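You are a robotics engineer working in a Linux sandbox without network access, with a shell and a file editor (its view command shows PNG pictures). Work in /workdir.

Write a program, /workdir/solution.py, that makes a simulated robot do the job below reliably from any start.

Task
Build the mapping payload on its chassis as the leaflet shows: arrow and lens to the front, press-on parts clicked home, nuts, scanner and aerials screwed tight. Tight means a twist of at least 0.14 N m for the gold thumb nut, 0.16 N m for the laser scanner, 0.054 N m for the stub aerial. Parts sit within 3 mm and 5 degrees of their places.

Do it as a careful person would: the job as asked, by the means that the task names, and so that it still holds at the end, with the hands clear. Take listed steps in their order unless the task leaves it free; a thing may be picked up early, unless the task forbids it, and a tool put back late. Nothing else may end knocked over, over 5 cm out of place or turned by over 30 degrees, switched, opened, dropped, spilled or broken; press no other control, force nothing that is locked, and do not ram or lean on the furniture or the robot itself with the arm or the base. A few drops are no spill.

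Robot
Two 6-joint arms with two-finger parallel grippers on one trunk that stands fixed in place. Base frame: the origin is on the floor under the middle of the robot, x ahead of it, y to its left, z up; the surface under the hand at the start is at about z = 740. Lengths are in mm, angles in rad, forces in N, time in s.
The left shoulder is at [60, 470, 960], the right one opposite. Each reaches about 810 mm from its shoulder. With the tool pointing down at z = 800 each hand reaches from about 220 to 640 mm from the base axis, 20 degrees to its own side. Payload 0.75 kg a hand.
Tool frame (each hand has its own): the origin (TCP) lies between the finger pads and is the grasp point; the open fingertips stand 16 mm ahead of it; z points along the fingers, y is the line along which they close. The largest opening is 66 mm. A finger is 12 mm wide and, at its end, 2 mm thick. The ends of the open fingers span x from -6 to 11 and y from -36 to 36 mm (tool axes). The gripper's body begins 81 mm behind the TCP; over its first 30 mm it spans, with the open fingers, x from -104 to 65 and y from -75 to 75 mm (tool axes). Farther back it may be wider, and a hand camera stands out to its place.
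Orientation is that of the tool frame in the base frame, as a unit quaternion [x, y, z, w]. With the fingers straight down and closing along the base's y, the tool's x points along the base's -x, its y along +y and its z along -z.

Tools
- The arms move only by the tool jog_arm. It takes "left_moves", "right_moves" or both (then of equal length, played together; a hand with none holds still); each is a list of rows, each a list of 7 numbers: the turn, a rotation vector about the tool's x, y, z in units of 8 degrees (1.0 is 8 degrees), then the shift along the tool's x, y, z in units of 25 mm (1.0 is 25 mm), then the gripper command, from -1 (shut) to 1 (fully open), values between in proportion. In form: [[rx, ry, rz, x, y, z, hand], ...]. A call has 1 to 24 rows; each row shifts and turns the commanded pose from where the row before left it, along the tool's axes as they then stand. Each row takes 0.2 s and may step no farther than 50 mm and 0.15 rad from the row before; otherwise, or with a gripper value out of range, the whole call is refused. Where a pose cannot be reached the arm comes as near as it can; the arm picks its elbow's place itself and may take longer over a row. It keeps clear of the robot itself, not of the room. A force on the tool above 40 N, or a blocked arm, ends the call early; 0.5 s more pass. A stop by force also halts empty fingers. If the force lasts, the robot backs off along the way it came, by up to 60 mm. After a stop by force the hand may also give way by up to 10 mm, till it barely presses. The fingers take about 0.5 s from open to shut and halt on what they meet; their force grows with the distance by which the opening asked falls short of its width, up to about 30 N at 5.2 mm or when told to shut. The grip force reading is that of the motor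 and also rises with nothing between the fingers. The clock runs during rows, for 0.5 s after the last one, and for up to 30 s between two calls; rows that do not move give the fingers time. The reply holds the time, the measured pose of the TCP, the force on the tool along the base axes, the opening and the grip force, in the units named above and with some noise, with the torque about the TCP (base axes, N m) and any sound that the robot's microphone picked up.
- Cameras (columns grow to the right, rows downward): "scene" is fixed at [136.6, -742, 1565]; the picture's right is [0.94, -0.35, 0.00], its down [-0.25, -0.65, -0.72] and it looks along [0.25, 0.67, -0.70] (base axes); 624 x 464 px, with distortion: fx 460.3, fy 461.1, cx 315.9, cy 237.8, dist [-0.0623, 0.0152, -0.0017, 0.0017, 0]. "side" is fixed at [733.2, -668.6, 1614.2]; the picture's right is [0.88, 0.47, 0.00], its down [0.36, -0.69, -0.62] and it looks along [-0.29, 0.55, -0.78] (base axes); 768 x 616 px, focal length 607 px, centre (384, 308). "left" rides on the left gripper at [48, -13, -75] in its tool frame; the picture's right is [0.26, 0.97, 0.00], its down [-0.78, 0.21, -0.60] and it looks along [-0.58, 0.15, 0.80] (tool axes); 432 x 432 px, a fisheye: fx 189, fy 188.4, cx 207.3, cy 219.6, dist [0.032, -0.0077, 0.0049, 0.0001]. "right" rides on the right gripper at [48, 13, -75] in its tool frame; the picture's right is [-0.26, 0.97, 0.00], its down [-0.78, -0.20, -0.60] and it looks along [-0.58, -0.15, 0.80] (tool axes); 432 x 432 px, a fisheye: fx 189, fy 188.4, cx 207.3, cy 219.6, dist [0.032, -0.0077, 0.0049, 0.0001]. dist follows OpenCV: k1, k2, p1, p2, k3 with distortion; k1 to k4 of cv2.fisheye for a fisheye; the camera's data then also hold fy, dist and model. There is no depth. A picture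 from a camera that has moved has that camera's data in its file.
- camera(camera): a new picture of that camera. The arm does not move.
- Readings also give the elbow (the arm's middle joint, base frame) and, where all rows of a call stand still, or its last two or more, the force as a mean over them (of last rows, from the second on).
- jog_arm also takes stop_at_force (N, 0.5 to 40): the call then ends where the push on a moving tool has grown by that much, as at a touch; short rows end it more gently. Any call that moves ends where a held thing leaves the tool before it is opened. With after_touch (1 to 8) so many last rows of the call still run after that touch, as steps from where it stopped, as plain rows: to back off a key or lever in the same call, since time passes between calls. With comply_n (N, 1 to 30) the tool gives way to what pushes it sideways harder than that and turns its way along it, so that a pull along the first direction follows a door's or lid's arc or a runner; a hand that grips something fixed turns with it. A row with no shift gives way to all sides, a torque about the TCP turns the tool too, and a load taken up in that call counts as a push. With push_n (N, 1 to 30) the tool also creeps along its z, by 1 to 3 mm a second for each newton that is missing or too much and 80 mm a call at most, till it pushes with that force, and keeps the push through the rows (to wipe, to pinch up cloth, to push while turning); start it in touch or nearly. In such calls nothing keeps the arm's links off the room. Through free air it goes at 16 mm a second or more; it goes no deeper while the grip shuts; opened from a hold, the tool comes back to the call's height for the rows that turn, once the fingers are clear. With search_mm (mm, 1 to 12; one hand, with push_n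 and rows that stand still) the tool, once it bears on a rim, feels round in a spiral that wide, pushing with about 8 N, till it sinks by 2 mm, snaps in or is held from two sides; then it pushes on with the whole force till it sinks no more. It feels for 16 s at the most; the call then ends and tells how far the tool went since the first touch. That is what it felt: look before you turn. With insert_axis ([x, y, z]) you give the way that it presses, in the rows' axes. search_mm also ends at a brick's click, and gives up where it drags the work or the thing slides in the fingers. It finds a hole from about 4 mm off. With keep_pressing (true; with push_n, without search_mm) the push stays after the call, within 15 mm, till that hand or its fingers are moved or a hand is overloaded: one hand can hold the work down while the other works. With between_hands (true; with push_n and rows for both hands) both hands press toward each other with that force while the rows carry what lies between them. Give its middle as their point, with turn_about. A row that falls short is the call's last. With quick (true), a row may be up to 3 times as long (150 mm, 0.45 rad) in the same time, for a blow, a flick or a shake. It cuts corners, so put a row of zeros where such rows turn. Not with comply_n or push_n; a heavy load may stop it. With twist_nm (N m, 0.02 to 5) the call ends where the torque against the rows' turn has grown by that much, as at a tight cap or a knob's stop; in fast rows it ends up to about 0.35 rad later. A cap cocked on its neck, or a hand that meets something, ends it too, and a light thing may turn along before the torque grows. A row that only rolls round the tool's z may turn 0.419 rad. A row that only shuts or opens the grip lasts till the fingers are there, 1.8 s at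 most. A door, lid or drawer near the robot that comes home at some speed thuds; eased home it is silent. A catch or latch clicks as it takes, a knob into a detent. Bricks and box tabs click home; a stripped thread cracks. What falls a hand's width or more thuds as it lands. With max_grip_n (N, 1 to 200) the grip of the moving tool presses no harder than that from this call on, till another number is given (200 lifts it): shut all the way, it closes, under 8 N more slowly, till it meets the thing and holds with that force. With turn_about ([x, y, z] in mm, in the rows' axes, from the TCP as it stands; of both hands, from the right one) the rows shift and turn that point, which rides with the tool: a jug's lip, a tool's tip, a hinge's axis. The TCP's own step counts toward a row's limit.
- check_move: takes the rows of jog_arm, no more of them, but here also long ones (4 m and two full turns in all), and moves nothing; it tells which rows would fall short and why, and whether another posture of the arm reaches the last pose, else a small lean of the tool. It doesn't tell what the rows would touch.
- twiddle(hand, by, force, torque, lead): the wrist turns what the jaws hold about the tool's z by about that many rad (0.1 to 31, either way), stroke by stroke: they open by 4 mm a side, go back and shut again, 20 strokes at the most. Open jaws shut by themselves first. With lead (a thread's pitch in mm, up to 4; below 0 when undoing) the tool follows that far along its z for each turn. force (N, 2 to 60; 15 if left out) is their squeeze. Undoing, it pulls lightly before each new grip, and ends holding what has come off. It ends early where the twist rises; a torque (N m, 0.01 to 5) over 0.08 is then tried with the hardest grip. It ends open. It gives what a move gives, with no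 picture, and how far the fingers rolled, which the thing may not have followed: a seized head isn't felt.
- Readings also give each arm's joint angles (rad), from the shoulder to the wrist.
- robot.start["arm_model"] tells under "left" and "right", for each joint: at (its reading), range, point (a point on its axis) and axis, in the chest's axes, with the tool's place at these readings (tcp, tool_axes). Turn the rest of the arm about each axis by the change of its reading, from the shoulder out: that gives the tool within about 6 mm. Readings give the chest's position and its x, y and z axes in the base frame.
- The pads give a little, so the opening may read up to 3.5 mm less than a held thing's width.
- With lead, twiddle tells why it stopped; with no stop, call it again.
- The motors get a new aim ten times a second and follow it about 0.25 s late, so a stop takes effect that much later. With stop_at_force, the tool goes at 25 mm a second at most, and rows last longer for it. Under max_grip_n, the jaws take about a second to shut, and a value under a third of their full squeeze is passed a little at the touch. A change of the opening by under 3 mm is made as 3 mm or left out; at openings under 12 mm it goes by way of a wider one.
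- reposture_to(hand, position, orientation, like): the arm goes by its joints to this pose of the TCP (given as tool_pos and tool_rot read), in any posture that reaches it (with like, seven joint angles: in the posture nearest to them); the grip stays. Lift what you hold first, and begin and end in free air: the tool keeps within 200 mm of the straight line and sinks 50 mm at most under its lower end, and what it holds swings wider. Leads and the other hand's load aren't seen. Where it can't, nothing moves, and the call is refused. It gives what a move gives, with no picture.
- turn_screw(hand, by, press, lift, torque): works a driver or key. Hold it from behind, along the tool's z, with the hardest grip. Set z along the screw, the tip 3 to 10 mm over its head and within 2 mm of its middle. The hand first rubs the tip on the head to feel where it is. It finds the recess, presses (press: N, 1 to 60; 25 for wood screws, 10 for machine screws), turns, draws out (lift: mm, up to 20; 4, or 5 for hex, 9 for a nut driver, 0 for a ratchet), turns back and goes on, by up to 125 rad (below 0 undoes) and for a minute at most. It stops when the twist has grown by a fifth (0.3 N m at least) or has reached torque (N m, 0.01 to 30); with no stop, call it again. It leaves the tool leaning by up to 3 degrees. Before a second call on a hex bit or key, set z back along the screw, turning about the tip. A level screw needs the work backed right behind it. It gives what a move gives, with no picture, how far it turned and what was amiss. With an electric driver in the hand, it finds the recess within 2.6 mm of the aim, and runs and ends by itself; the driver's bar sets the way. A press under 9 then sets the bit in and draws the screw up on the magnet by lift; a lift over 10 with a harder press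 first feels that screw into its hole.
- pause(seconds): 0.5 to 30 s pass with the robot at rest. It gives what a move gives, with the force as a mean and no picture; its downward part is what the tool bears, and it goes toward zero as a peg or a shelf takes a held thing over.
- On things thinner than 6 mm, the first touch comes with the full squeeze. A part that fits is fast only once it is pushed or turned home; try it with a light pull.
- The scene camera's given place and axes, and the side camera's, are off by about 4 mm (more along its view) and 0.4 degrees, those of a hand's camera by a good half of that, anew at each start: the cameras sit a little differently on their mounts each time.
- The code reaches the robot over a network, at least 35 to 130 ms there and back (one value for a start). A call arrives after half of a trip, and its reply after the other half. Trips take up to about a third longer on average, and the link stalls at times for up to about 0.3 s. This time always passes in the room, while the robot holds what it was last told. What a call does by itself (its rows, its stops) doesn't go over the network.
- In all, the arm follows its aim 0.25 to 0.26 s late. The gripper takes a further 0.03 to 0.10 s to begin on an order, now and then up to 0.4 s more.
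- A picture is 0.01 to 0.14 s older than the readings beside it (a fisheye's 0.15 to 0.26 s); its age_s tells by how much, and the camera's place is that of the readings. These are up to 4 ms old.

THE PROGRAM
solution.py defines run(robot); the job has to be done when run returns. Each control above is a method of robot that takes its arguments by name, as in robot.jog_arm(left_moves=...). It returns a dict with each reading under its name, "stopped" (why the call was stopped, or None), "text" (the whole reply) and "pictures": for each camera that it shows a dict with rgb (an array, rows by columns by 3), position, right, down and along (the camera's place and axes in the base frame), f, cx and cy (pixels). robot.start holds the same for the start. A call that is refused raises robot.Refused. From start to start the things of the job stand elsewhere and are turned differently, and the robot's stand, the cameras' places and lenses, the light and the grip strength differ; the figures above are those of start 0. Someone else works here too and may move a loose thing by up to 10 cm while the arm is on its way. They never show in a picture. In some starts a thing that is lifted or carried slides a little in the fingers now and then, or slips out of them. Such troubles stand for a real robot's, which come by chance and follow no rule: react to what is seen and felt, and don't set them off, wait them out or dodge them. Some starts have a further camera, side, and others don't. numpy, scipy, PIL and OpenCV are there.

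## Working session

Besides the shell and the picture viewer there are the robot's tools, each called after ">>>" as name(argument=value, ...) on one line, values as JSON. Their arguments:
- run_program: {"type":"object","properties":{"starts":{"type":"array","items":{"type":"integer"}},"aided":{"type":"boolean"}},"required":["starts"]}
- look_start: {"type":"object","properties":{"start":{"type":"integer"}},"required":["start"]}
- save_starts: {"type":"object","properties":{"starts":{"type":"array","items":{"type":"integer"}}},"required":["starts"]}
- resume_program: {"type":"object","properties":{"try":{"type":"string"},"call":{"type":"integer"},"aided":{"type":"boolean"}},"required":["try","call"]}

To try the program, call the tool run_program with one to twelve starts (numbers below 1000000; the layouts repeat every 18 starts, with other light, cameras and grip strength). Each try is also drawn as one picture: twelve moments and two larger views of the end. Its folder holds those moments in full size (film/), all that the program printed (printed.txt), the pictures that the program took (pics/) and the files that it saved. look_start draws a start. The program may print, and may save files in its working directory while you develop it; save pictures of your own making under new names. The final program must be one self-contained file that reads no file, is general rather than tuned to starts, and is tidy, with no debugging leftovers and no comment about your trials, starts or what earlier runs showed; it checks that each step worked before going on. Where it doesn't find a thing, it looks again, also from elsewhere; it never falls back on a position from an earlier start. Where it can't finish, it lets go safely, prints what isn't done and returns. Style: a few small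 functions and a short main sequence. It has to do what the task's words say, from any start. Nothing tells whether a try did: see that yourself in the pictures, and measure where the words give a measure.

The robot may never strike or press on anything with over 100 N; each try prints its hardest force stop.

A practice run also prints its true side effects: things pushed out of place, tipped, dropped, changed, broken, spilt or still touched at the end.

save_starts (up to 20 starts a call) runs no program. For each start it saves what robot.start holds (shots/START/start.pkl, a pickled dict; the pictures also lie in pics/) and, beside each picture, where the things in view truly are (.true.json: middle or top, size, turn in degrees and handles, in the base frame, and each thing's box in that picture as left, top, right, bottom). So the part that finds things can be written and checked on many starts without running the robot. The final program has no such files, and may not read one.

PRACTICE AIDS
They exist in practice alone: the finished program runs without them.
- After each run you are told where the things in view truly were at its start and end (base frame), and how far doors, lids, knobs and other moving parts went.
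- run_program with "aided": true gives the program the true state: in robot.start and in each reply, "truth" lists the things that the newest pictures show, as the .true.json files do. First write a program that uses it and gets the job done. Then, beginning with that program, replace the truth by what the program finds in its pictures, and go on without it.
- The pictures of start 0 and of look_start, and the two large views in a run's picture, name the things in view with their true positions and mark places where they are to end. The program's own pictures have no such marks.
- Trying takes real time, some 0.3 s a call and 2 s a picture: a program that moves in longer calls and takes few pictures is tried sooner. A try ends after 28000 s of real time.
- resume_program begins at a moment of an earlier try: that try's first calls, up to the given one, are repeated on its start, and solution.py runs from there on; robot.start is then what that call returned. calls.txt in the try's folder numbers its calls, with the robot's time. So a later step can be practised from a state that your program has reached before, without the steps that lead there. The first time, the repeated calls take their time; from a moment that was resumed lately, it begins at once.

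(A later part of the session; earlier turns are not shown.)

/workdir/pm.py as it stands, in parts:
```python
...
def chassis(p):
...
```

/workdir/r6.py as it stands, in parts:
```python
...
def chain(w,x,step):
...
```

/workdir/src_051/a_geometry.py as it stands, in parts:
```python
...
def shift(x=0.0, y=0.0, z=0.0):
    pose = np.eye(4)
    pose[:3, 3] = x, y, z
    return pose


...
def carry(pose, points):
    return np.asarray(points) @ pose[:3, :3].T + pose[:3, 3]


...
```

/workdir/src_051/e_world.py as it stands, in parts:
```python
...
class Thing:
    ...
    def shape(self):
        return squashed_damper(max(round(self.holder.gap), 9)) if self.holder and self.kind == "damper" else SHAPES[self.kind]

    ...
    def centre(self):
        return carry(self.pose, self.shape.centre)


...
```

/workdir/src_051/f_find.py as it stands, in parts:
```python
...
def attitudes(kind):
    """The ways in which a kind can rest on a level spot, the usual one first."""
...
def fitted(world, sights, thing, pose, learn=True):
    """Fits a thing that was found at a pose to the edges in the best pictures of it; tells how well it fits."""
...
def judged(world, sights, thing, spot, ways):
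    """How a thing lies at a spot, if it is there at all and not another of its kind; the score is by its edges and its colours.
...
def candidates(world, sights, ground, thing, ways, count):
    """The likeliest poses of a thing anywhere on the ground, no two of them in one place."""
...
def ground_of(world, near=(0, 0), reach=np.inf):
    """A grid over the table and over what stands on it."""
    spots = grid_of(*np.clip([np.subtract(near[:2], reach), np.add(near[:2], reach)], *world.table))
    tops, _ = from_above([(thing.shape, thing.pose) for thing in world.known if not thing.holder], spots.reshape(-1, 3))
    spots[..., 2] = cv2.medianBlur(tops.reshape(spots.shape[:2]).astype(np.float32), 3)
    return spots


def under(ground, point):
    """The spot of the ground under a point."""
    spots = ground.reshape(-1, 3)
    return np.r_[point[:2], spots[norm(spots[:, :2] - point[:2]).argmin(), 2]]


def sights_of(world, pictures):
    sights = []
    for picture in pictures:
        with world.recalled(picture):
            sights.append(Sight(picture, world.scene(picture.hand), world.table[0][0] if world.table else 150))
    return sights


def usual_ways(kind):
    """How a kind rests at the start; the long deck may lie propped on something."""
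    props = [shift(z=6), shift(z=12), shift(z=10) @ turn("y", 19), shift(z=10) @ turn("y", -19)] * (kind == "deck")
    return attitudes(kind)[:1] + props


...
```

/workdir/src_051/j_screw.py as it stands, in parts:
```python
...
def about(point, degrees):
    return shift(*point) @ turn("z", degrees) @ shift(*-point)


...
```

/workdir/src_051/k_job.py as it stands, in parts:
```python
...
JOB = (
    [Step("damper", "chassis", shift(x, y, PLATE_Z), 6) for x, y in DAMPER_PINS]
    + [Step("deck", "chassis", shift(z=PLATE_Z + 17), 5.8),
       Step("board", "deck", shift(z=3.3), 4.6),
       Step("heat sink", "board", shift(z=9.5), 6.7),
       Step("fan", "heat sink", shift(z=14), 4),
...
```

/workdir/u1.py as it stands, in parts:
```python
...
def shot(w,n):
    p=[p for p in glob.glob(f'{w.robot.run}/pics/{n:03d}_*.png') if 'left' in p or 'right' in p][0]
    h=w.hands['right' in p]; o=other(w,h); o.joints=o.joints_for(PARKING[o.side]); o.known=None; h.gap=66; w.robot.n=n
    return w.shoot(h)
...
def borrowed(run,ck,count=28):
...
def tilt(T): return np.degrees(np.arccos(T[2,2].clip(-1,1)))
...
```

```bash
cd /workdir && f=$(grep -l "search aerial" runs/04[0-9]_*/notes.txt); echo $f; grep -B6 -A200 "search aerial" $f | grep -v " load \| settle \| stroke \| sink \| land " | cut -c1-190 | head -40; cat > u2.py <<'E'
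from u1 import *
from r6 import chain
w=borrowed('runs/052_start414','runs/049_start306/ck_step17.pkl')
a=[t for t in w.things if t.kind=='aerial']; x=max(a,key=lambda t:t.centre[1]); y=min(a,key=lambda t:t.centre[1]); x.lost=y.lost=True
A=attitudes('aerial'); print([tilt(T).round() for T in A])
for ns in ([1836,1837],[1841,1844],[1844,1847],[1853,1856],[1885,1891],[1903,1906],[1937,1940],[2024,2027],[2066,2069]):
    sights=sights_of(w,[shot(w,n) for n in ns]); 
    pose=w.chassis.pose@JOB[17].seat; spot=under(ground_of(w,pose[:3,3],60),pose[:3,3]); ways=[shift(*-spot)@pose]+usual_ways('aerial')+A[1:]
    f=judged(w,sights,x,spot,ways); print(ns,'on stud %.2f'%f.score,f.pose[:3,3]-pose[:3,3],tilt(f.pose).round())
ly=[T for T in A if 60<tilt(T)<120][0]
for ns in ([1519,1522],[1525,1528,1531],[1534,1537]):
    sights=sights_of(w,[shot(w,n) for n in ns]); g=ground_of(w,np.array([563,62,740.]),160); t=time.time()
    for f in candidates(w,sights,g,x,[ly]+[T for T in A if T is not ly],1): print(ns,'   ',round(f.score,2),carry(f.pose,x.shape.centre),tilt(f.pose).round(),time.time()-t)
f=judged(w,sights,x,np.array([636,162,740.]),A); fitted(w,sights,x,f.pose); print(x.pose[:3,2],x.centre)
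P=x.pose.copy()
chain(w,x,JOB[17])
for yaw in (60,120,180,240,300):
    x.place=about(carry(P,x.shape.centre),yaw)@P; print('yaw',yaw); chain(w,x,JOB[17])
E
python3 u2.py 2>&1 | tail -60
```

```text
runs/040_start93/notes.txt
1860 2644s look 0.68 0.60 [-5.4   1.24 14.78] TRUE [609  65 823] d[-1  1  0] yaw -166(76) tilt 0(2) foot 783
1873 2656s sweep 0.12 (-0.8 -0.4 8.9) (-1.4 -0.4 9.2) (-1.5 -0.2 9.2) (-1.4 -0.3 9.2) (-0.0 0.1 9.0) (0.2 0.1 9.0) (0.2 0.2 9.1) (0.3 0.2 9.1) (0.4 0.3 9.1) (1.1 0.8 9.1) (1.4 1.5 8.1) False
1875 2660s ** None stopped in row 9 (left hand): the force on the tool passed its limit at 40 N (the readings are from after the stop); the commanded pose is now the mea
1875 2660s SETBACK the left arm was held up
1876 2663s ** None stopped in row 10 (left hand): the held thing left the tool; the commanded pose is now the measured one
1887 2675s search aerial 160 0.78 [614.38  59.93 769.79]
1893 2685s inspect aerial 0.79 TRUE [613  62 812] d[-1  0  0] yaw -178(90) tilt 0(0) foot 773
1902 2695s at aerial left miss [ 0.05  0.38 -0.94]
1908 2706s look 0.53 0.62 [-0.01  0.05  4.31] TRUE [613  62 812] d[-1  0  1] yaw 140(130) tilt 0(0) foot 773
1931 2738s look 0.63 0.65 [-0.01  0.07  4.22] TRUE [613  62 812] d[-1  0  1] yaw -11(-79) tilt 0(0) foot 773
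1952 2768s look 0.60 0.66 [-0.02  0.1   3.99] TRUE [613  62 811] d[-1  0  1] yaw -167(77) tilt 0(0) foot 772
1975 2801s look 0.60 0.65 [0.   0.11 3.73] TRUE [613  62 811] d[-1  0  1] yaw 35(-125) tilt 0(0) foot 772
1988 2825s look 0.60 0.64 [0.   0.13 3.38] TRUE [613  62 811] d[-1  0  1] yaw -114(24) tilt 0(0) foot 772
1999 2848s look 0.57 0.65 [0.01 0.14 3.14] TRUE [613  62 811] d[-1  0  0] yaw 99(171) tilt 0(0) foot 772
2016 2876s look 0.58 0.64 [0.03 0.16 2.97] TRUE [613  62 810] d[-1  0  1] yaw -55(-35) tilt 0(0) foot 771
2048 2913s look 0.52 0.62 [0.06 0.16 2.63] TRUE [613  62 810] d[-1  0  1] yaw -165(75) tilt 0(0) foot 771
2075 2943s look 0.65 0.64 [-0.14 -0.08  2.5 ] TRUE [613  62 810] d[-1  0  1] yaw -165(75) tilt 0(0) foot 771
2076 2943s look 0.66 0.64 [ 0.05 -0.23  0.9 ] TRUE [613  62 810] d[-1 -1 -1] yaw -165(75) tilt 0(0) foot 771
2076 2943s CHECKPOINT step18 call 2076
2086 2961s inspect aerial 0.74 TRUE [613  62 810] d[ -41 -415  -23] yaw -165(70) tilt 0(0) foot 771
2086 2961s PLAN aerial 11.95 right True [ 0.53 -0.37 -0.77] [ 0.17  0.62 -0.77] [612.44 -62.38 769.85]
2093 2968s at aerial right miss [ 0.29 -1.07 -0.23]
2096 2971s held 0.63 [ 1.21 -0.07 -1.78 -1.36  1.42 -1.17] gap 7.60 of 8.80
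2099 2978s look 0.53 0.61 [-6.06 -0.62 30.14] TRUE [613  62 810] d[  -5 -128   28] yaw -165(150) tilt 0(1) foot 771
2101 2979s look 0.56 0.61 [-6.7  -0.01 14.92] TRUE [613  62 810] d[  -6 -128   13] yaw -165(150) tilt 0(1) foot 771
2107 2985s sweep 0.21 (-2.0 0.8 7.4) (-2.3 0.9 7.3) (-1.8 0.5 7.1) (-1.7 0.7 4.7) False False
2110 2987s look 0.55 0.61 [-0.4   0.25  3.87] TRUE [613  62 810] d[  -1 -124    2] yaw -165(150) tilt 0(1) foot 771
2115 2997s look 0.51 0.63 [-0.08  0.2   3.9 ] TRUE [613  62 810] d[  -1 -124    2] yaw -165(150) tilt 0(0) foot 771
2130 3022s look 0.50 0.65 [-0.09  0.26  3.63] TRUE [613  62 810] d[  -1 -124    2] yaw -165(150) tilt 0(0) foot 771
2141 3044s look 0.49 0.63 [-0.07  0.3   3.16] TRUE [613  62 810] d[  -1 -124    2] yaw -165(150) tilt 0(1) foot 771
2152 3065s look 0.50 0.65 [-0.05  0.34  3.  ] TRUE [613  62 810] d[  -1 -124    1] yaw -165(150) tilt 0(1) foot 771
2163 3087s look 0.50 0.64 [-0.02  0.36  2.62] TRUE [613  62 810] d[  -1 -124    1] yaw -165(150) tilt 0(1) foot 771
2174 3108s look 0.50 0.63 [0.   0.41 2.22] TRUE [613  62 810] d[   0 -123    1] yaw -165(150) tilt 0(1) foot 771
2189 3132s look 0.49 0.62 [0.02 0.43 1.97] TRUE [613  62 810] d[   0 -123    0] yaw -165(150) tilt 0(1) foot 771
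2200 3154s look 0.48 0.63 [0.   0.43 1.8 ] TRUE [613  62 810] d[   0 -123    0] yaw -165(150) tilt 0(1) foot 771
2211 3176s look 0.47 0.63 [0.   0.44 1.75] TRUE [613  62 810] d[   0 -123    0] yaw -165(150) tilt 0(1) foot 771
2227 3200s look 0.49 0.65 [-0.01  0.44  1.07] TRUE [613  62 810] d[   0 -123   -1] yaw -165(150) tilt 0(1) foot 771
2248 3225s look 0.66 0.61 [-0.09  0.35  1.36] TRUE [613  62 810] d[  -1 -124    0] yaw -165(150) tilt 0(1) foot 771
2249 3225s look 0.66 0.63 [ 0.47 -0.05  0.69] TRUE [613  62 810] d[   0 -124   -1] yaw -165(150) tilt 0(0) foot 771
2249 3225s CHECKPOINT end call 2249
0.60 0.60 0.64 0.60 0.54 0.61 0.60 0.59 0.66 0.76 0.58 0.61 0.58 0.53 0.60 0.63 0.61 0.63 0.63 0.62 0.58 0.60 0.69 0.69 0.60 0.63 0.60 0.56 
[np.float64(0.0), np.float64(90.0), np.float64(180.0)]
[1836, 1837] on stud 0.76 [0. 0. 0.] 0.0
[1841, 1844] on stud 0.78 [0. 0. 0.] 0.0
[1844, 1847] on stud 0.67 [18.82  0.    0.  ] 0.0
[1853, 1856] on stud 0.79 [ 2.09 -2.09  0.  ] 0.0
[1885, 1891] on stud 0.76 [-3.48  3.48  0.  ] 0.0
[1903, 1906] on stud 0.80 [ 2.09 -2.09  0.  ] 0.0
[1937, 1940] on stud 0.83 [0. 0. 0.] 0.0
[2024, 2027] on stud 0.81 [0. 0. 0.] 0.0
[2066, 2069] on stud 0.58 [-20.91  13.24   0.  ] 0.0
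[1519, 1522]     0.9 [635.   159.06 746.42] 90.0 4.045016288757324
[1519, 1522]     0.67 [504.82  14.85 838.08] 90.0 4.045263767242432
[1519, 1522]     0.48 [524.06 107.03 772.39] 90.0 4.045350790023804
[1519, 1522]     0.39 [504.36  34.46 869.97] 0.0 4.045417308807373
[1525, 1528, 1531]     0.89 [635.   159.06 746.42] 90.0 5.165531396865845
[1525, 1528, 1531]     0.43 [499.18  43.   869.93] 0.0 5.165802001953125
[1525, 1528, 1531]     0.43 [490.15  26.   870.08] 0.0 5.165905475616455
[1534, 1537]     0.89 [635.   159.06 746.42] 90.0 2.060002326965332
[1534, 1537]     0.46 [472.24  58.06 772.22] 90.0 2.0602262020111084
[1534, 1537]     0.44 [471.28  89.43 772.28] 90.0 2.060312509536743
[-0.49  0.87 -0.  ] [635.13 158.31 746.44]
  plan 16.9 left lean 40>50 tilt 90>0 at [500. 440. 740.] gripcost 3 1.0s
  plan 9.4 left lean 30>30 tilt 0>0 at [562.12  58.91 769.85] gripcost 2 0.1s
yaw 60
  plan 16.9 left lean 35>55 tilt 90>0 at [500. 440. 740.] gripcost 3 0.8s
  plan 9.4 left lean 30>30 tilt 0>0 at [562.12  58.91 769.85] gripcost 2 0.1s
yaw 120
  plan 34.0 left lean 35>35 tilt 90>90 at [518.87 406.44 746.55] gripcost 11 1.3s
  plan 16.2 left lean 45>45 tilt 90>0 at [500. 440. 740.] gripcost 3 1.0s
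  plan 9.4 left lean 30>30 tilt 0>0 at [562.12  58.91 769.85] gripcost 2 0.1s
yaw 180
  plan 22.0 left lean 30>30 tilt 90>90 at [499.56 401.5  746.55] gripcost 0 1.4s
  plan 16.3 left lean 45>45 tilt 90>0 at [500. 440. 740.] gripcost 3 0.9s
  plan 9.4 left lean 30>30 tilt 0>0 at [562.12  58.91 769.85] gripcost 2 0.1s
yaw 240
  plan 21.8 left lean 30>30 tilt 90>90 at [499.56 401.5  746.55] gripcost 0 1.3s
  plan 16.3 left lean 45>45 tilt 90>0 at [500. 440. 740.] gripcost 3 0.9s
  plan 9.4 left lean 30>30 tilt 0>0 at [562.12  58.91 769.85] gripcost 2 0.1s
yaw 300
  plan 34.2 left lean 35>35 tilt 90>90 at [499.56 401.5  746.55] gripcost 11 1.4s
  plan 16.3 left lean 45>45 tilt 90>0 at [500. 440. 740.] gripcost 3 1.0s
  plan 9.4 left lean 30>30 tilt 0>0 at [562.12  58.91 769.85] gripcost 2 0.1s
```

```bash
cd /workdir && ls src && wc -l src/* && cat src/f_find.py
```

```text
a_geometry.py
b_parts.py
c_camera.py
d_arm.py
e_world.py
f_find.py
g_plan.py
h_skills.py
i_handle.py
j_screw.py
k_job.py
z_head.txt
   208 src/a_geometry.py
   163 src/b_parts.py
   195 src/c_camera.py
   194 src/d_arm.py
   282 src/e_world.py
   275 src/f_find.py
   359 src/g_plan.py
   216 src/h_skills.py
   313 src/i_handle.py
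    89 src/j_screw.py
   169 src/k_job.py
     7 src/z_head.txt
  2470 total
# ----------------------------------------------------------------------------
# Finding things: a shape is drawn in many poses and compared with the picture
# ----------------------------------------------------------------------------

Find = collections.namedtuple("Find", "score pose")
SURE = 0.38
MIRRORING = ("nut",)  # A flat metal top shows the lamps instead of its colour in some views.
FIXTURES = {"rack": shift(17.3, -274.6), "cradle": shift(97.8, 284.3)}
STOCK = [["leaflet", "bridge", "deck", "scanner"],
         ["board", "heat sink", "fan", "drive", "motion sensor", "camera"] + ["aerial"] * 2 + ["damper"] * 4 + ["nut"] * 2 + ["marker"] * 2]


def density(colours, paints, shade):
    """The odds of colours (points by anything by 3) for lit paints as against any colour, allowing for shade and gleam."""
    tone = paints[:, :3]
    scatter = (shade ** 2 * tone[:, :, None] * tone[:, None] + (70 * paints[:, 3, None, None]) ** 2
               + (3.5 + 0.025 * norm(tone))[:, None, None] ** 2 * np.eye(3))
    root = np.linalg.cholesky(np.linalg.inv(scatter))
    misses = (colours - tone[:, None]).astype(np.float32) @ root.astype(np.float32)
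    gleam = (150 * paints[:, 3:, None] * root.sum(1, keepdims=True)).astype(np.float32)
    plain, gleaming = ((1 + (each ** 2).sum(-1) / 6) ** -4.5 for each in (misses, misses - gleam))
    return np.linalg.det(root)[:, None].astype(np.float32) * (2.4e5 * plain + 0.6e5 * gleaming)


def evidence(own, explained):
    """What a colour tells for a new thing, from its odds for that thing and for what is known."""
    return np.log((0.75 * own + 0.25 + 0.01 * explained) / (1 + 0.1 * explained))


class Sight:
    """A picture, with the odds for each pixel that it shows what is known to be there."""

    def __init__(self, picture, scene, edge=150):
        self.picture = picture
        self.pixels, self.rays = picture.grid(3)
        _, thing, _, _, paint = cast(scene[-2:] + [off_table(edge)], picture.pose[:3, 3], self.rays)
        hidden = (thing >= 0) | (paint[:, 3] >= 1) | ~picture.shows(self.pixels, 6).ravel()
        table = density(picture.even.reshape(1, -1, 3), np.array([[*(0.95 * np.array(TABLE[:3])), 0.08]]), 0.2)
        self.layers = np.dstack([table.reshape(picture.rgb.shape[:2]), ~self.enlarged(hidden)]).astype(np.float32)
        self.explain(scene[:-2])

    def enlarged(self, mask):
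        mask = mask.reshape(self.pixels.shape[:2]).astype(np.uint8)
        return cv2.dilate(cv2.resize(mask, self.picture.rgb.shape[1::-1], interpolation=cv2.INTER_NEAREST), np.ones((5, 5))) > 0

    def explain(self, scene, hiding=False):
        """Allows for the colours of further things, and for what they may be hiding."""
        _, thing, _, _, paint = cast(scene, self.picture.pose[:3, 3], self.rays)
        for each in np.unique(paint[thing >= 0], axis=0):
            mask = self.enlarged((thing >= 0) & (paint == each).all(1))
            odds = density(self.picture.even[mask][None], each[None] * [0.9, 0.9, 0.9, 1], 0.3)[0]
            self.layers[mask, 0] = np.maximum(self.layers[mask, 0], 6 * odds + (3000 if tuple(each) == PRINT else 10))
        if hiding:
            self.layers[self.enlarged(thing >= 0), 1] = 0

    def read(self, points):
        """At each point: the colour, the odds that it is explained, and whether it is open to view."""
        pixels = self.picture.project(points)
        explained, open_to_view = np.moveaxis(self.picture.colours(pixels, self.layers), -1, 0)
        return self.picture.colours(pixels, self.picture.even), explained, open_to_view

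    def worth(self, points):
        """How well points can be seen: the more the nearer and the steeper."""
        sight = self.picture.pose[:3, 3] - points
        return self.read(points)[2] * (300 * sight[..., 2] / (sight ** 2).sum(-1)) ** 2

    def match(self, shape, pose, offsets, cells=22):
        """The best of some shifts of a pose; the score is the evidence for the thing, summed over its face in mm2."""
        eye = self.picture.pose[:3, 3]
        ahead = unit(carry(pose, shape.centre) - eye)
        across = unit(np.cross(ahead, pose[:3, np.argmax(shape.high - shape.low)] + 0.01))
        axes = np.array([across, np.cross(ahead, across)])
        corners = carry(pose, shape.points) - eye
        seen = corners @ axes.T / (corners @ ahead)[:, None]
        step = np.sqrt(np.ptp(seen, axis=0).prod()) / cells
        grid = np.stack(np.meshgrid(*(np.arange(a - 2 * step, b + 2.5 * step, step) for a, b in zip(seen.min(0), seen.max(0)))), -1)
        rays = unit(ahead + grid.reshape(-1, 2) @ axes)
        depth, thing, _, normal, paint = cast([(shape, pose)], eye, rays)
        hit = thing == 0
        if not hit.any():
            return Find(-np.inf, pose)
        rim = ~hit & (cv2.dilate(hit.reshape(grid.shape[:2]).astype(np.uint8), np.ones((5, 5))).ravel() > 0)
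        points = eye + np.vstack([rays[hit] * depth[hit, None], rays[rim] * depth[hit].mean()])
        colours, explained, open_to_view = self.read(points[:, None] + offsets)
        count = hit.sum()
        own = density(colours[:count], np.c_[lit(paint, normal), paint[:, 3]][hit], 0.27)
        votes = np.vstack([evidence(own, explained[:count]), np.log((1 + explained[count:]) / (6 + explained[count:]))])
        scores = (votes * open_to_view).sum(0) * (step * depth[hit].mean()) ** 2
        return Find(scores.max(), shift(*offsets[scores.argmax()]) @ pose)


def lattice(reach, count):
    """Level shifts on a square grid."""
    ticks = np.linspace(-reach, reach, count)
    return np.array(list(itertools.product(ticks, ticks, [0])))


@functools.lru_cache(None)
def attitudes(kind):
    """The ways in which a kind can rest on a level spot, the usual one first."""
    shape = SHAPES[kind]
    hull = ConvexHull(shape.points)
    heights = -(hull.equations[:, :3] @ shape.balance + hull.equations[:, 3])
    found = [LYING.get(kind, np.eye(4)), *ASLANT.get(kind, ())]
    for down in [-UP, *np.eye(3), *-np.eye(3)]:
        near = hull.equations[:, :3] @ down > 0.85
        normal = hull.equations[near, :3][np.argmin(heights[near] - 0.3 * hull.equations[near, :3] @ down)] if near.any() else -found[0][2, :3]
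        period = SYMMETRY.get(kind, 360)
        if all(abs(normal[2] + other[2, 2]) > 0.3 or (period and abs(normal[2]) < 0.95 and abs(wrapped(heading(normal) - heading(-other[2]), period)) > 20)
               for other in found):
            pose = np.eye(4)
            pose[:3, :3] = Rotation.align_vectors([-UP], [normal])[0].as_matrix()
            found.append(shift(z=-carry(pose, shape.points)[:, 2].min()) @ pose)
    return [shift(*-carry(pose, shape.centre)[:2]) @ pose for pose in found]


def from_above(scene, spots):
    """The top of a scene over some spots: its height and its paint."""
    eye = np.array([400, 0, 1e5])
    depth, thing, _, _, paint = cast(scene, eye, unit(np.c_[spots[:, :2], np.full(len(spots), TABLE_Z)] - eye))
    return np.where(thing >= 0, eye[2] - np.sqrt(np.where(thing >= 0, depth, 1e5) ** 2 - norm(spots[:, :2] - eye[:2]) ** 2), TABLE_Z), paint


def suspects(sights, ground, kind, attitude, count):
    """The spots of the ground, a grid of points, where the pictures show most of a kind's colours."""
    shape = SHAPES[kind]
    step = shape.radius / 12
    tops, paints = from_above([(shape, shift(400, 0, TABLE_Z) @ attitude)], lattice(shape.radius, 25) + [400, 0, 0])
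    own = tops > TABLE_Z
    paints, shares = np.unique(paints[own], axis=0, return_counts=True)
    points = ground + (np.median(tops[own]) - TABLE_Z) * UP
    total, weight = np.full(ground.shape[:2], -0.1), np.full(ground.shape[:2], 0.1)
    for sight in sights:
        colours, explained, _ = sight.read(points)
        odd, worth = explained < 300, sight.worth(points)
        odds = np.zeros(odd.shape)
        odds[odd] = shares @ density(np.tile(colours[odd], (len(paints), 1, 1)), paints, 0.27) / shares.sum()
        total += worth * evidence(odds + 0.7, explained).clip(-1)
        weight += worth
    size = np.sqrt(own.sum()) * step / 4
    scores = cv2.GaussianBlur(total / weight, (0, 0), 0.3 * size)
    peaks = (scores == cv2.dilate(scores, np.ones((int(size) + 3,) * 2))) & (scores > (-0.97 if kind in MIRRORING else -0.5))
    return ground[peaks][np.argsort(-scores[peaks])[:count]]


def best_sights(sights, point, radius, count=3):
    around = (point + lattice(0.6 * radius, 3))[None]
    return sorted(sights, key=lambda sight: -sight.worth(around).mean() ** 0.5 * sight.read(around)[2].mean() ** 3)[:count]


def posed(sights, kind, spot, way):
    """The few poses near a spot of the ground that suit the colours of the pictures best, for one way to rest."""
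    shape = SHAPES[kind]
    count, overall = (6, max) if kind in MIRRORING else (3, np.mean)
    sights = best_sights(sights, spot + 10 * UP, shape.radius, count)
    reach, finds = 5 + 0.3 * shape.radius, []
    period = (SYMMETRY.get(kind, 360) or 1) if abs(way[2, 2]) > 0.95 else 360
    yaws = range(-20, 21, 5) if kind == "leaflet" else range(0, period, 15)
    for find in best([sights[0].match(shape, shift(*spot) @ turn("z", yaw) @ way, lattice(reach, 7), 11) for yaw in yaws], 4):
        score, pose = sights[0].match(shape, find.pose, lattice(reach / 4, 5))
        finds.append(Find(overall([score] + [sight.match(shape, pose, lattice(3, 3)).score for sight in sights[1:]]), pose))
    return best(finds, 4)


def best(finds, count=1):
    return sorted(finds, key=lambda find: -find.score)[:count]


def fitted(world, sights, thing, pose, learn=True):
    """Fits a thing that was found at a pose to the edges in the best pictures of it; tells how well it fits."""
    propped = thing.kind == "deck" or carry(pose, thing.shape.points)[:, 2].min() > TABLE_Z + 1
    world.reset(thing, pose, spread(5, 4, 5, 7) if propped else spread(4, 0.5, 0.7, 8))
    qualities = []
    for sight in best_sights(sights, thing.centre, thing.shape.radius):
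        with world.recalled(sight.picture):
            qualities.append(world.fit(sight.picture, thing, learn=learn))
    thing.lost = not learn
    return (max(qualities) + np.mean(qualities)) / 2


def by_stem(sights, marker):
    """The pose of a marker whose ball was found. Only the dark stem shows whether it stands, or at what slant it lies."""
    ball, foot = carry(marker.pose, 12 * UP), carry(marker.pose, marker.shape.points)[:, 2].min()
    back = np.mean([sight.picture.pose[:3, 3] for sight in sights], 0) - ball
    finds = []
    for tilt, yaw in [(0, 0), *itertools.product(range(66, 180, 10), range(0, 360, 10))]:
        rise = foot + (9 if tilt else 12) - ball[2]
        pose = shift(*ball + back * rise / back[2]) @ turn("z", yaw) @ turn("y", tilt) @ shift(z=-12)
        finds.append(Find(np.mean([sight.match(marker.shape, pose, lattice(0.6, 3), 30).score for sight in sights]) - 55 * bool(tilt), pose))
    return best(finds)[0].pose


def judged(world, sights, thing, spot, ways):
    """How a thing lies at a spot, if it is there at all and not another of its kind; the score is by its edges and its colours.

    The first way to rest and the usual one are likelier than the others."""
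    area, finds = thing.shape.radius ** 2, []
    if any(other.kind == thing.kind and norm((other.centre - spot)[:2]) < 12 for other in world.known):
        return Find(0, None)
    for way in ways:
        rare = max(way[2, :3] @ likely[2, :3] for likely in (ways[0], attitudes(thing.kind)[0])) < 0.8
        finds += [Find(0.1 * score / area - 0.08 * rare, pose) for score, pose in posed(sights, thing.kind, spot, way)[:2 if len(ways) > 1 else 3]]
    return best([Find(max(score, -0.15) + fitted(world, sights, thing, pose, False), pose) for score, pose in best(finds, 3 + len(ways))])[0]


def candidates(world, sights, ground, thing, ways, count):
    """The likeliest poses of a thing anywhere on the ground, no two of them in one place."""
    shape, chosen = thing.shape, []
    rough = [posed(sights, thing.kind, spot, ways[0])[0] for spot in suspects(sights, ground, thing.kind, ways[0], count + 8)]
    spots = [under(ground, carry(find.pose, shape.centre)) for find in best(rough, count + 3)]
    for find in best([judged(world, sights, thing, spot, ways) for spot in spots], len(spots)):
        if find.score > SURE and all(norm(carry(find.pose, shape.centre) - carry(other.pose, shape.centre)) > 14 for other in chosen):
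            chosen.append(find)
    return chosen


def grid_of(low, high):
    return np.stack(np.meshgrid(*(np.arange(a, b, 4.0) for a, b in zip(low, high)), [TABLE_Z], indexing="ij"), -1)[:, :, 0]


def table_edges(sights):
    """The corners of the green table top, as far as it is within reach."""
    spots = grid_of((170, -760), (860, 760))
    green, seen = np.zeros(spots.shape[:2]), np.zeros(spots.shape[:2])
    for sight in sights:
        worth = sight.worth(spots)
        green += worth * sight.picture.colours(sight.picture.project(spots), sight.picture.table)
        seen += worth
    xs, ys = spots[green.sum(1) > 0.3 * seen.sum(1), 0, 0], spots[0, green.sum(0) > 0.45 * seen.sum(0), 1]
    return (xs.min() + 4, ys.min() + 28), (xs.max(), ys.max() - 28)


def ground_of(world, near=(0, 0), reach=np.inf):
    """A grid over the table and over what stands on it."""
    spots = grid_of(*np.clip([np.subtract(near[:2], reach), np.add(near[:2], reach)], *world.table))
    tops, _ = from_above([(thing.shape, thing.pose) for thing in world.known if not thing.holder], spots.reshape(-1, 3))
    spots[..., 2] = cv2.medianBlur(tops.reshape(spots.shape[:2]).astype(np.float32), 3)
    return spots


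def under(ground, point):
    """The spot of the ground under a point."""
    spots = ground.reshape(-1, 3)
    return np.r_[point[:2], spots[norm(spots[:, :2] - point[:2]).argmin(), 2]]


def sights_of(world, pictures):
    sights = []
    for picture in pictures:
        with world.recalled(picture):
            sights.append(Sight(picture, world.scene(picture.hand), world.table[0][0] if world.table else 150))
    return sights


def usual_ways(kind):
    """How a kind rests at the start; the long deck may lie propped on something."""
    props = [shift(z=6), shift(z=12), shift(z=10) @ turn("y", 19), shift(z=10) @ turn("y", -19)] * (kind == "deck")
    return attitudes(kind)[:1] + props


def take_stock(world, pictures):
    """Finds all the things in pictures of the whole table, the plainest first, and each on what was found before."""
    for kind, place in FIXTURES.items():
        world.attach(world.add(kind), world.chassis, place, spread(1, 0.2, 0.1, 0.3))
    world.table = table_edges(sights_of(world, pictures))
    sights = sights_of(world, pictures)
    for kinds in STOCK:
        ground = ground_of(world)
        for kind, count in collections.Counter(kinds).items():
            things = [world.add(kind) for _ in range(count)]
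            for thing, find in zip(things, candidates(world, sights, ground, things[0], usual_ways(kind), count)):
                note(world, "found", kind, find.score, find.pose[:3, 3])
                fitted(world, sights, thing, find.pose)
                for sight in sights:
                    sight.explain([(thing.shape, thing.pose)], hiding=kind == "deck")
```

```bash
cd /workdir && cat src/h_skills.py
```

```text
# ----------------------------------------------------------------------------
# Moving and looking
# ----------------------------------------------------------------------------

PARKING = {side: shift(300, 450 * np.sign(shoulder[1]), 960) @ DOWN for side, shoulder in SHOULDER.items()}


def height_map(world, margin):
    """Looks up the top of all that stands within margin of some points."""
    heights = np.full((240, 320), TABLE_Z if world.table else TABLE_Z + 100, np.float32)
    heights[:36] = 840

    def cells(points):
        return tuple(np.moveaxis(((points[..., :2] + [0, 800]) / 5).astype(int).clip(0, [239, 319]), -1, 0))

    for thing in world.things:
        if not thing.holder and not thing.lost:
            points = carry(thing.pose, thing.shape.skin)
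            np.maximum.at(heights, cells(points), points[:, 2])
    heights = cv2.dilate(heights, cv2.getStructuringElement(cv2.MORPH_ELLIPSE, (2 * (margin // 5) + 1,) * 2))
    return lambda points: heights[cells(points)]


def route(world, hand, goal, margin=25):
    """Joints that take the tool up, over all that is in the way, and down to the goal."""
    ends = np.array([hand.true_joints, solve(hand.side, goal)])
    count = int(max(norm(goal[:3, 3] - hand.pose[:3, 3]) / 15, np.abs(ends[1] - ends[0]).max() / 0.08)) + 2
    tools = np.array([tool_pose(hand.side, joints) for joints in np.linspace(*ends, count)])
    tools[:, :3, 3] = np.linspace(hand.pose[:3, 3], goal[:3, 3], count)
    skin = hand_shape(hand.side, round(max(hand.gap, hand.opening))).skin[::4]
    if hand.load:
        skin = np.vstack([skin, carry(hand.load.place, hand.load.shape.skin)])
    points = skin @ tools[:, :3, :3].swapaxes(1, 2) + tools[:, None, :3, 3]
    unseen = TABLE_Z + 55 * (norm(goal[:2, 3] - hand.pose[:2, 3]) > 50)
    needed = tools[:, 2, 3] + (height_map(world, margin)(points).clip(unseen) + margin - points[..., 2]).max(1).clip(0)
    tools[:, 2, 3] = np.minimum(np.maximum.accumulate(needed), np.maximum.accumulate(needed[::-1])[::-1])
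    tools = np.concatenate([line(hand.pose, tools[0]), tools[1:-1], line(tools[-1], goal)])
    path = np.unwrap(solve(hand.side, tools), axis=0).clip(LOWEST - 0.12, HIGHEST + 0.05)
    return [joints - hand.error(joints) for joints in path]


def line(start, end, spacing=8):
    """Tool poses along the straight way between two."""
    step = difference(start, end)
    return np.array([nudged(start, k * step) for k in np.linspace(0, 1, int(norm(step[:3]) / spacing) + 2)])


def travel(world, hand, goal):
    hand.anchor()
    hand.follow(route(world, hand, goal), 0.085)


def glide(hand, goal, rest=1, free=True):
    """Takes the tool straight to a pose, through free air or else into touch."""
    hand.follow([hand.joints_for(pose) for pose in line(hand.pose, goal)[1:]], 0.028, rest, None if free else 0.0)


def settle(hand, goal, across, up):
    """Comes down on a pose anew till the fingertips are near enough, asking less each time; tells whether they get there."""
    blocked = 0
    for leniency in np.linspace(1, 2.6, 9):
        miss = carry(hand.pose, TIP) - carry(goal, TIP)
        note(hand.robot.world, "settle", miss)
        if norm(miss[:2]) < leniency * across and abs(miss[2]) < leniency * up:
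            return True
        blocked = (blocked + 1) * (miss[2] > 4.5)
        if blocked > 2:
            break
        hand.hop(hand.joints_for(shift(z=10) @ goal))
        hand.hop(hand.joints_for(goal))
    return False


def viewpoint(world, hand, target, distance, swing=0, lean=0, roll=0):
    """A tool pose within reach from which the camera sees a point past the fingertips, or None.

    The angles count from the way the arm reaches out; the lean is changed as far as need be."""
    leans = np.arange(-30, 66, 5)
    behind = shift(*(distance * np.array([0.2, 0, -0.98]) - MOUNT[hand.side][:3, 3]))
    spot = shift(*target) @ turn("z", heading(target - SHOULDER[hand.side]) + swing)
    tools = np.array([spot @ turn("y", -angle) @ DOWN @ turn("z", roll) @ behind for angle in leans])
    points = hand_shape(hand.side, 66).skin[::4] @ tools[:, :3, :3].swapaxes(1, 2) + tools[:, None, :3, 3]
    free = (points[..., 2] - height_map(world, 20)(points)).min(1) > 20
    if world.table:
        free &= on_table(world, points, -130).all(1)
    costs = np.where(free & (leeway(solve(hand.side, tools)) > 0.1), np.abs(leans - lean), np.inf)
    return tools[costs.argmin()] if np.isfinite(costs.min()) else None


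def look(world, hand, *things):
    """Takes a picture and fits the things to it; tells how well each of them fits."""
    picture = world.shoot(hand)
    return [(world.fit_load if thing and thing.holder else world.fit)(picture, thing) for thing in things]


def picture_from(world, hand, pose):
    """Takes a picture from a tool pose, with empty fingers out of the way."""
    travel(world, hand, pose)
    if hand.opening < 50 and not hand.load:
        hand.grip(66)
    return world.shoot(hand)


def other(world, hand):
    return world.hands[hand is world.hands[0]]


def parked(hand):
    return norm(hand.pose[:3, 3] - PARKING[hand.side][:3, 3]) < 40


def park(world, hand):
    if not parked(hand):
        travel(world, hand, PARKING[hand.side])


def overlook(hand, x, y, lean):
    """A tool pose high over the hand's own half of the table."""
    return shift(x, y * np.sign(SHOULDER[hand.side][1]), 975) @ turn("y", -lean) @ DOWN


def find_chassis(world, hand):
    """Looks for the chassis with a hand whose errors are not yet known."""
    for spot in [(440, 60, 15), (400, -20, 20), (440, 160, 20), (340, 60, 25)]:
        picture = picture_from(world, hand, overlook(hand, *spot))
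        world.fit(picture, None)
        sight, shape = Sight(picture, world.scene(hand)[-2:]), SHAPES["chassis"]
        pose = sight.match(shape, shift(500, 0, TABLE_Z), lattice(240, 41)).pose
        pose = max((sight.match(shape, pose @ turn("z", yaw), lattice(16, 9)) for yaw in range(-9, 10, 3)), key=lambda find: find.score).pose
        unknown = world.chassis.lost
        if unknown:
            world.reset(world.chassis, shift(*pose[:3, 3]), spread(40, 0.2, 0.05, 0.15))
        if world.fit(picture, world.chassis, pose) >= 0.3:
            return
        world.chassis.lost = unknown
    raise Setback("the chassis is not to be seen")


def calibrate(world, hand):
    """Learns an arm's errors by looking at the chassis from all round."""
    middle = carry(world.chassis.pose, [0, 60 * np.sign(SHOULDER[hand.side][1]), PLATE_Z])
    for view in [(240, 0, 15, 0), (230, 40, 25, 0), (220, 20, 25, 80), (230, -40, 35, 20), (220, -20, 15, -80), (220, 0, 25, -150)]:
        pose = viewpoint(world, hand, middle, *view)
        if pose is not None:
            travel(world, hand, pose)
            look(world, hand, None, world.chassis)


def survey(world, hand):
    """Pictures of the hand's half of the table."""
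    pictures = []
    park(world, other(world, hand))
    for spot in [(480, 40, 30), (500, 250, 30), (500, 470, 25), (400, 480, 5), (380, 260, 10), (280, 60, 5), (290, 330, 0)]:
        pictures.append(picture_from(world, hand, overlook(hand, *spot)))
        world.fit(pictures[-1], world.chassis)
    return pictures


def get_bearings(world):
    """Learns the errors of both arms, and where everything lies."""
    pictures = []
    for hand in world.hands:
        park(world, other(world, hand))
        find_chassis(world, hand)
        calibrate(world, hand)
        pictures += survey(world, hand)
    take_stock(world, pictures)


def close_ups(world, point, distance, count=2):
    """Pictures of a point from several sides, by the arm that is better placed for them."""
    offers = []
    for hand in world.hands:
        views = (viewpoint(world, hand, point, far * distance, swing, 15) for far in (1, 1.3, 1.7) for swing in (25, -25, 0))
        poses = list(itertools.islice((pose for pose in views if pose is not None), count))
        cost = abs(norm((point - SHOULDER[hand.side])[:2]) - 380) + 100 * parked(hand) - 500 * len(poses)
        offers.append((cost, hand, sorted(poses, key=lambda pose: norm(pose[:3, 3] - hand.pose[:3, 3]))))
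    _, hand, poses = min(offers, key=lambda offer: offer[0])
    park(world, other(world, hand))
    return [picture_from(world, hand, pose) for pose in poses]


def inspect(world, thing):
    """Looks at a loose part from near by, to see just how it lies; tells whether it is still there."""
    pictures = close_ups(world, thing.centre, max(150, 2 * thing.shape.radius))
    thing.lost = True
    sights, spot = sights_of(world, pictures), under(ground_of(world, thing.centre, 60), thing.centre)
    ways = [shift(*-spot) @ thing.pose] + usual_ways(thing.kind)
    find = judged(world, sights, thing, spot, ways) if sights and not thing.setbacks else Find(0, None)
    if sights and find.score < 0.65:
        find = judged(world, sights, thing, spot, ways + attitudes(thing.kind)[1:])
    if find.score > (0.62 if thing.kind == "marker" else SURE):
        fitted(world, sights, thing, find.pose)
        if thing.kind == "marker":
            fitted(world, sights, thing, by_stem(sights, thing))
    note(world, "inspect", thing.kind, find.score, thing.pose[2, 2], truly(world, thing))
    return not thing.lost


def search(world, thing):
    """Looks for a lost part round where it was last seen, and then all over the table."""
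    last = np.r_[np.clip(thing.centre[:2], *world.table), TABLE_Z]
    for reach in (160, np.inf):
        pictures = close_ups(world, last, 250, 3) if reach < np.inf else [p for hand in world.hands for p in survey(world, hand)]
        sights, ways = sights_of(world, pictures), usual_ways(thing.kind) + attitudes(thing.kind)[1:]
        for find in candidates(world, sights, ground_of(world, last, reach), thing, ways, 1)[:2] if sights else ():
            note(world, "search", thing.kind, reach, find.score, find.pose[:3, 3])
            fitted(world, sights, thing, find.pose)
            if inspect(world, thing):
                return
    raise Setback(f"the {thing.kind} is nowhere to be seen")


def locate(world, thing):
    if thing.lost or not inspect(world, thing):
        search(world, thing)
```

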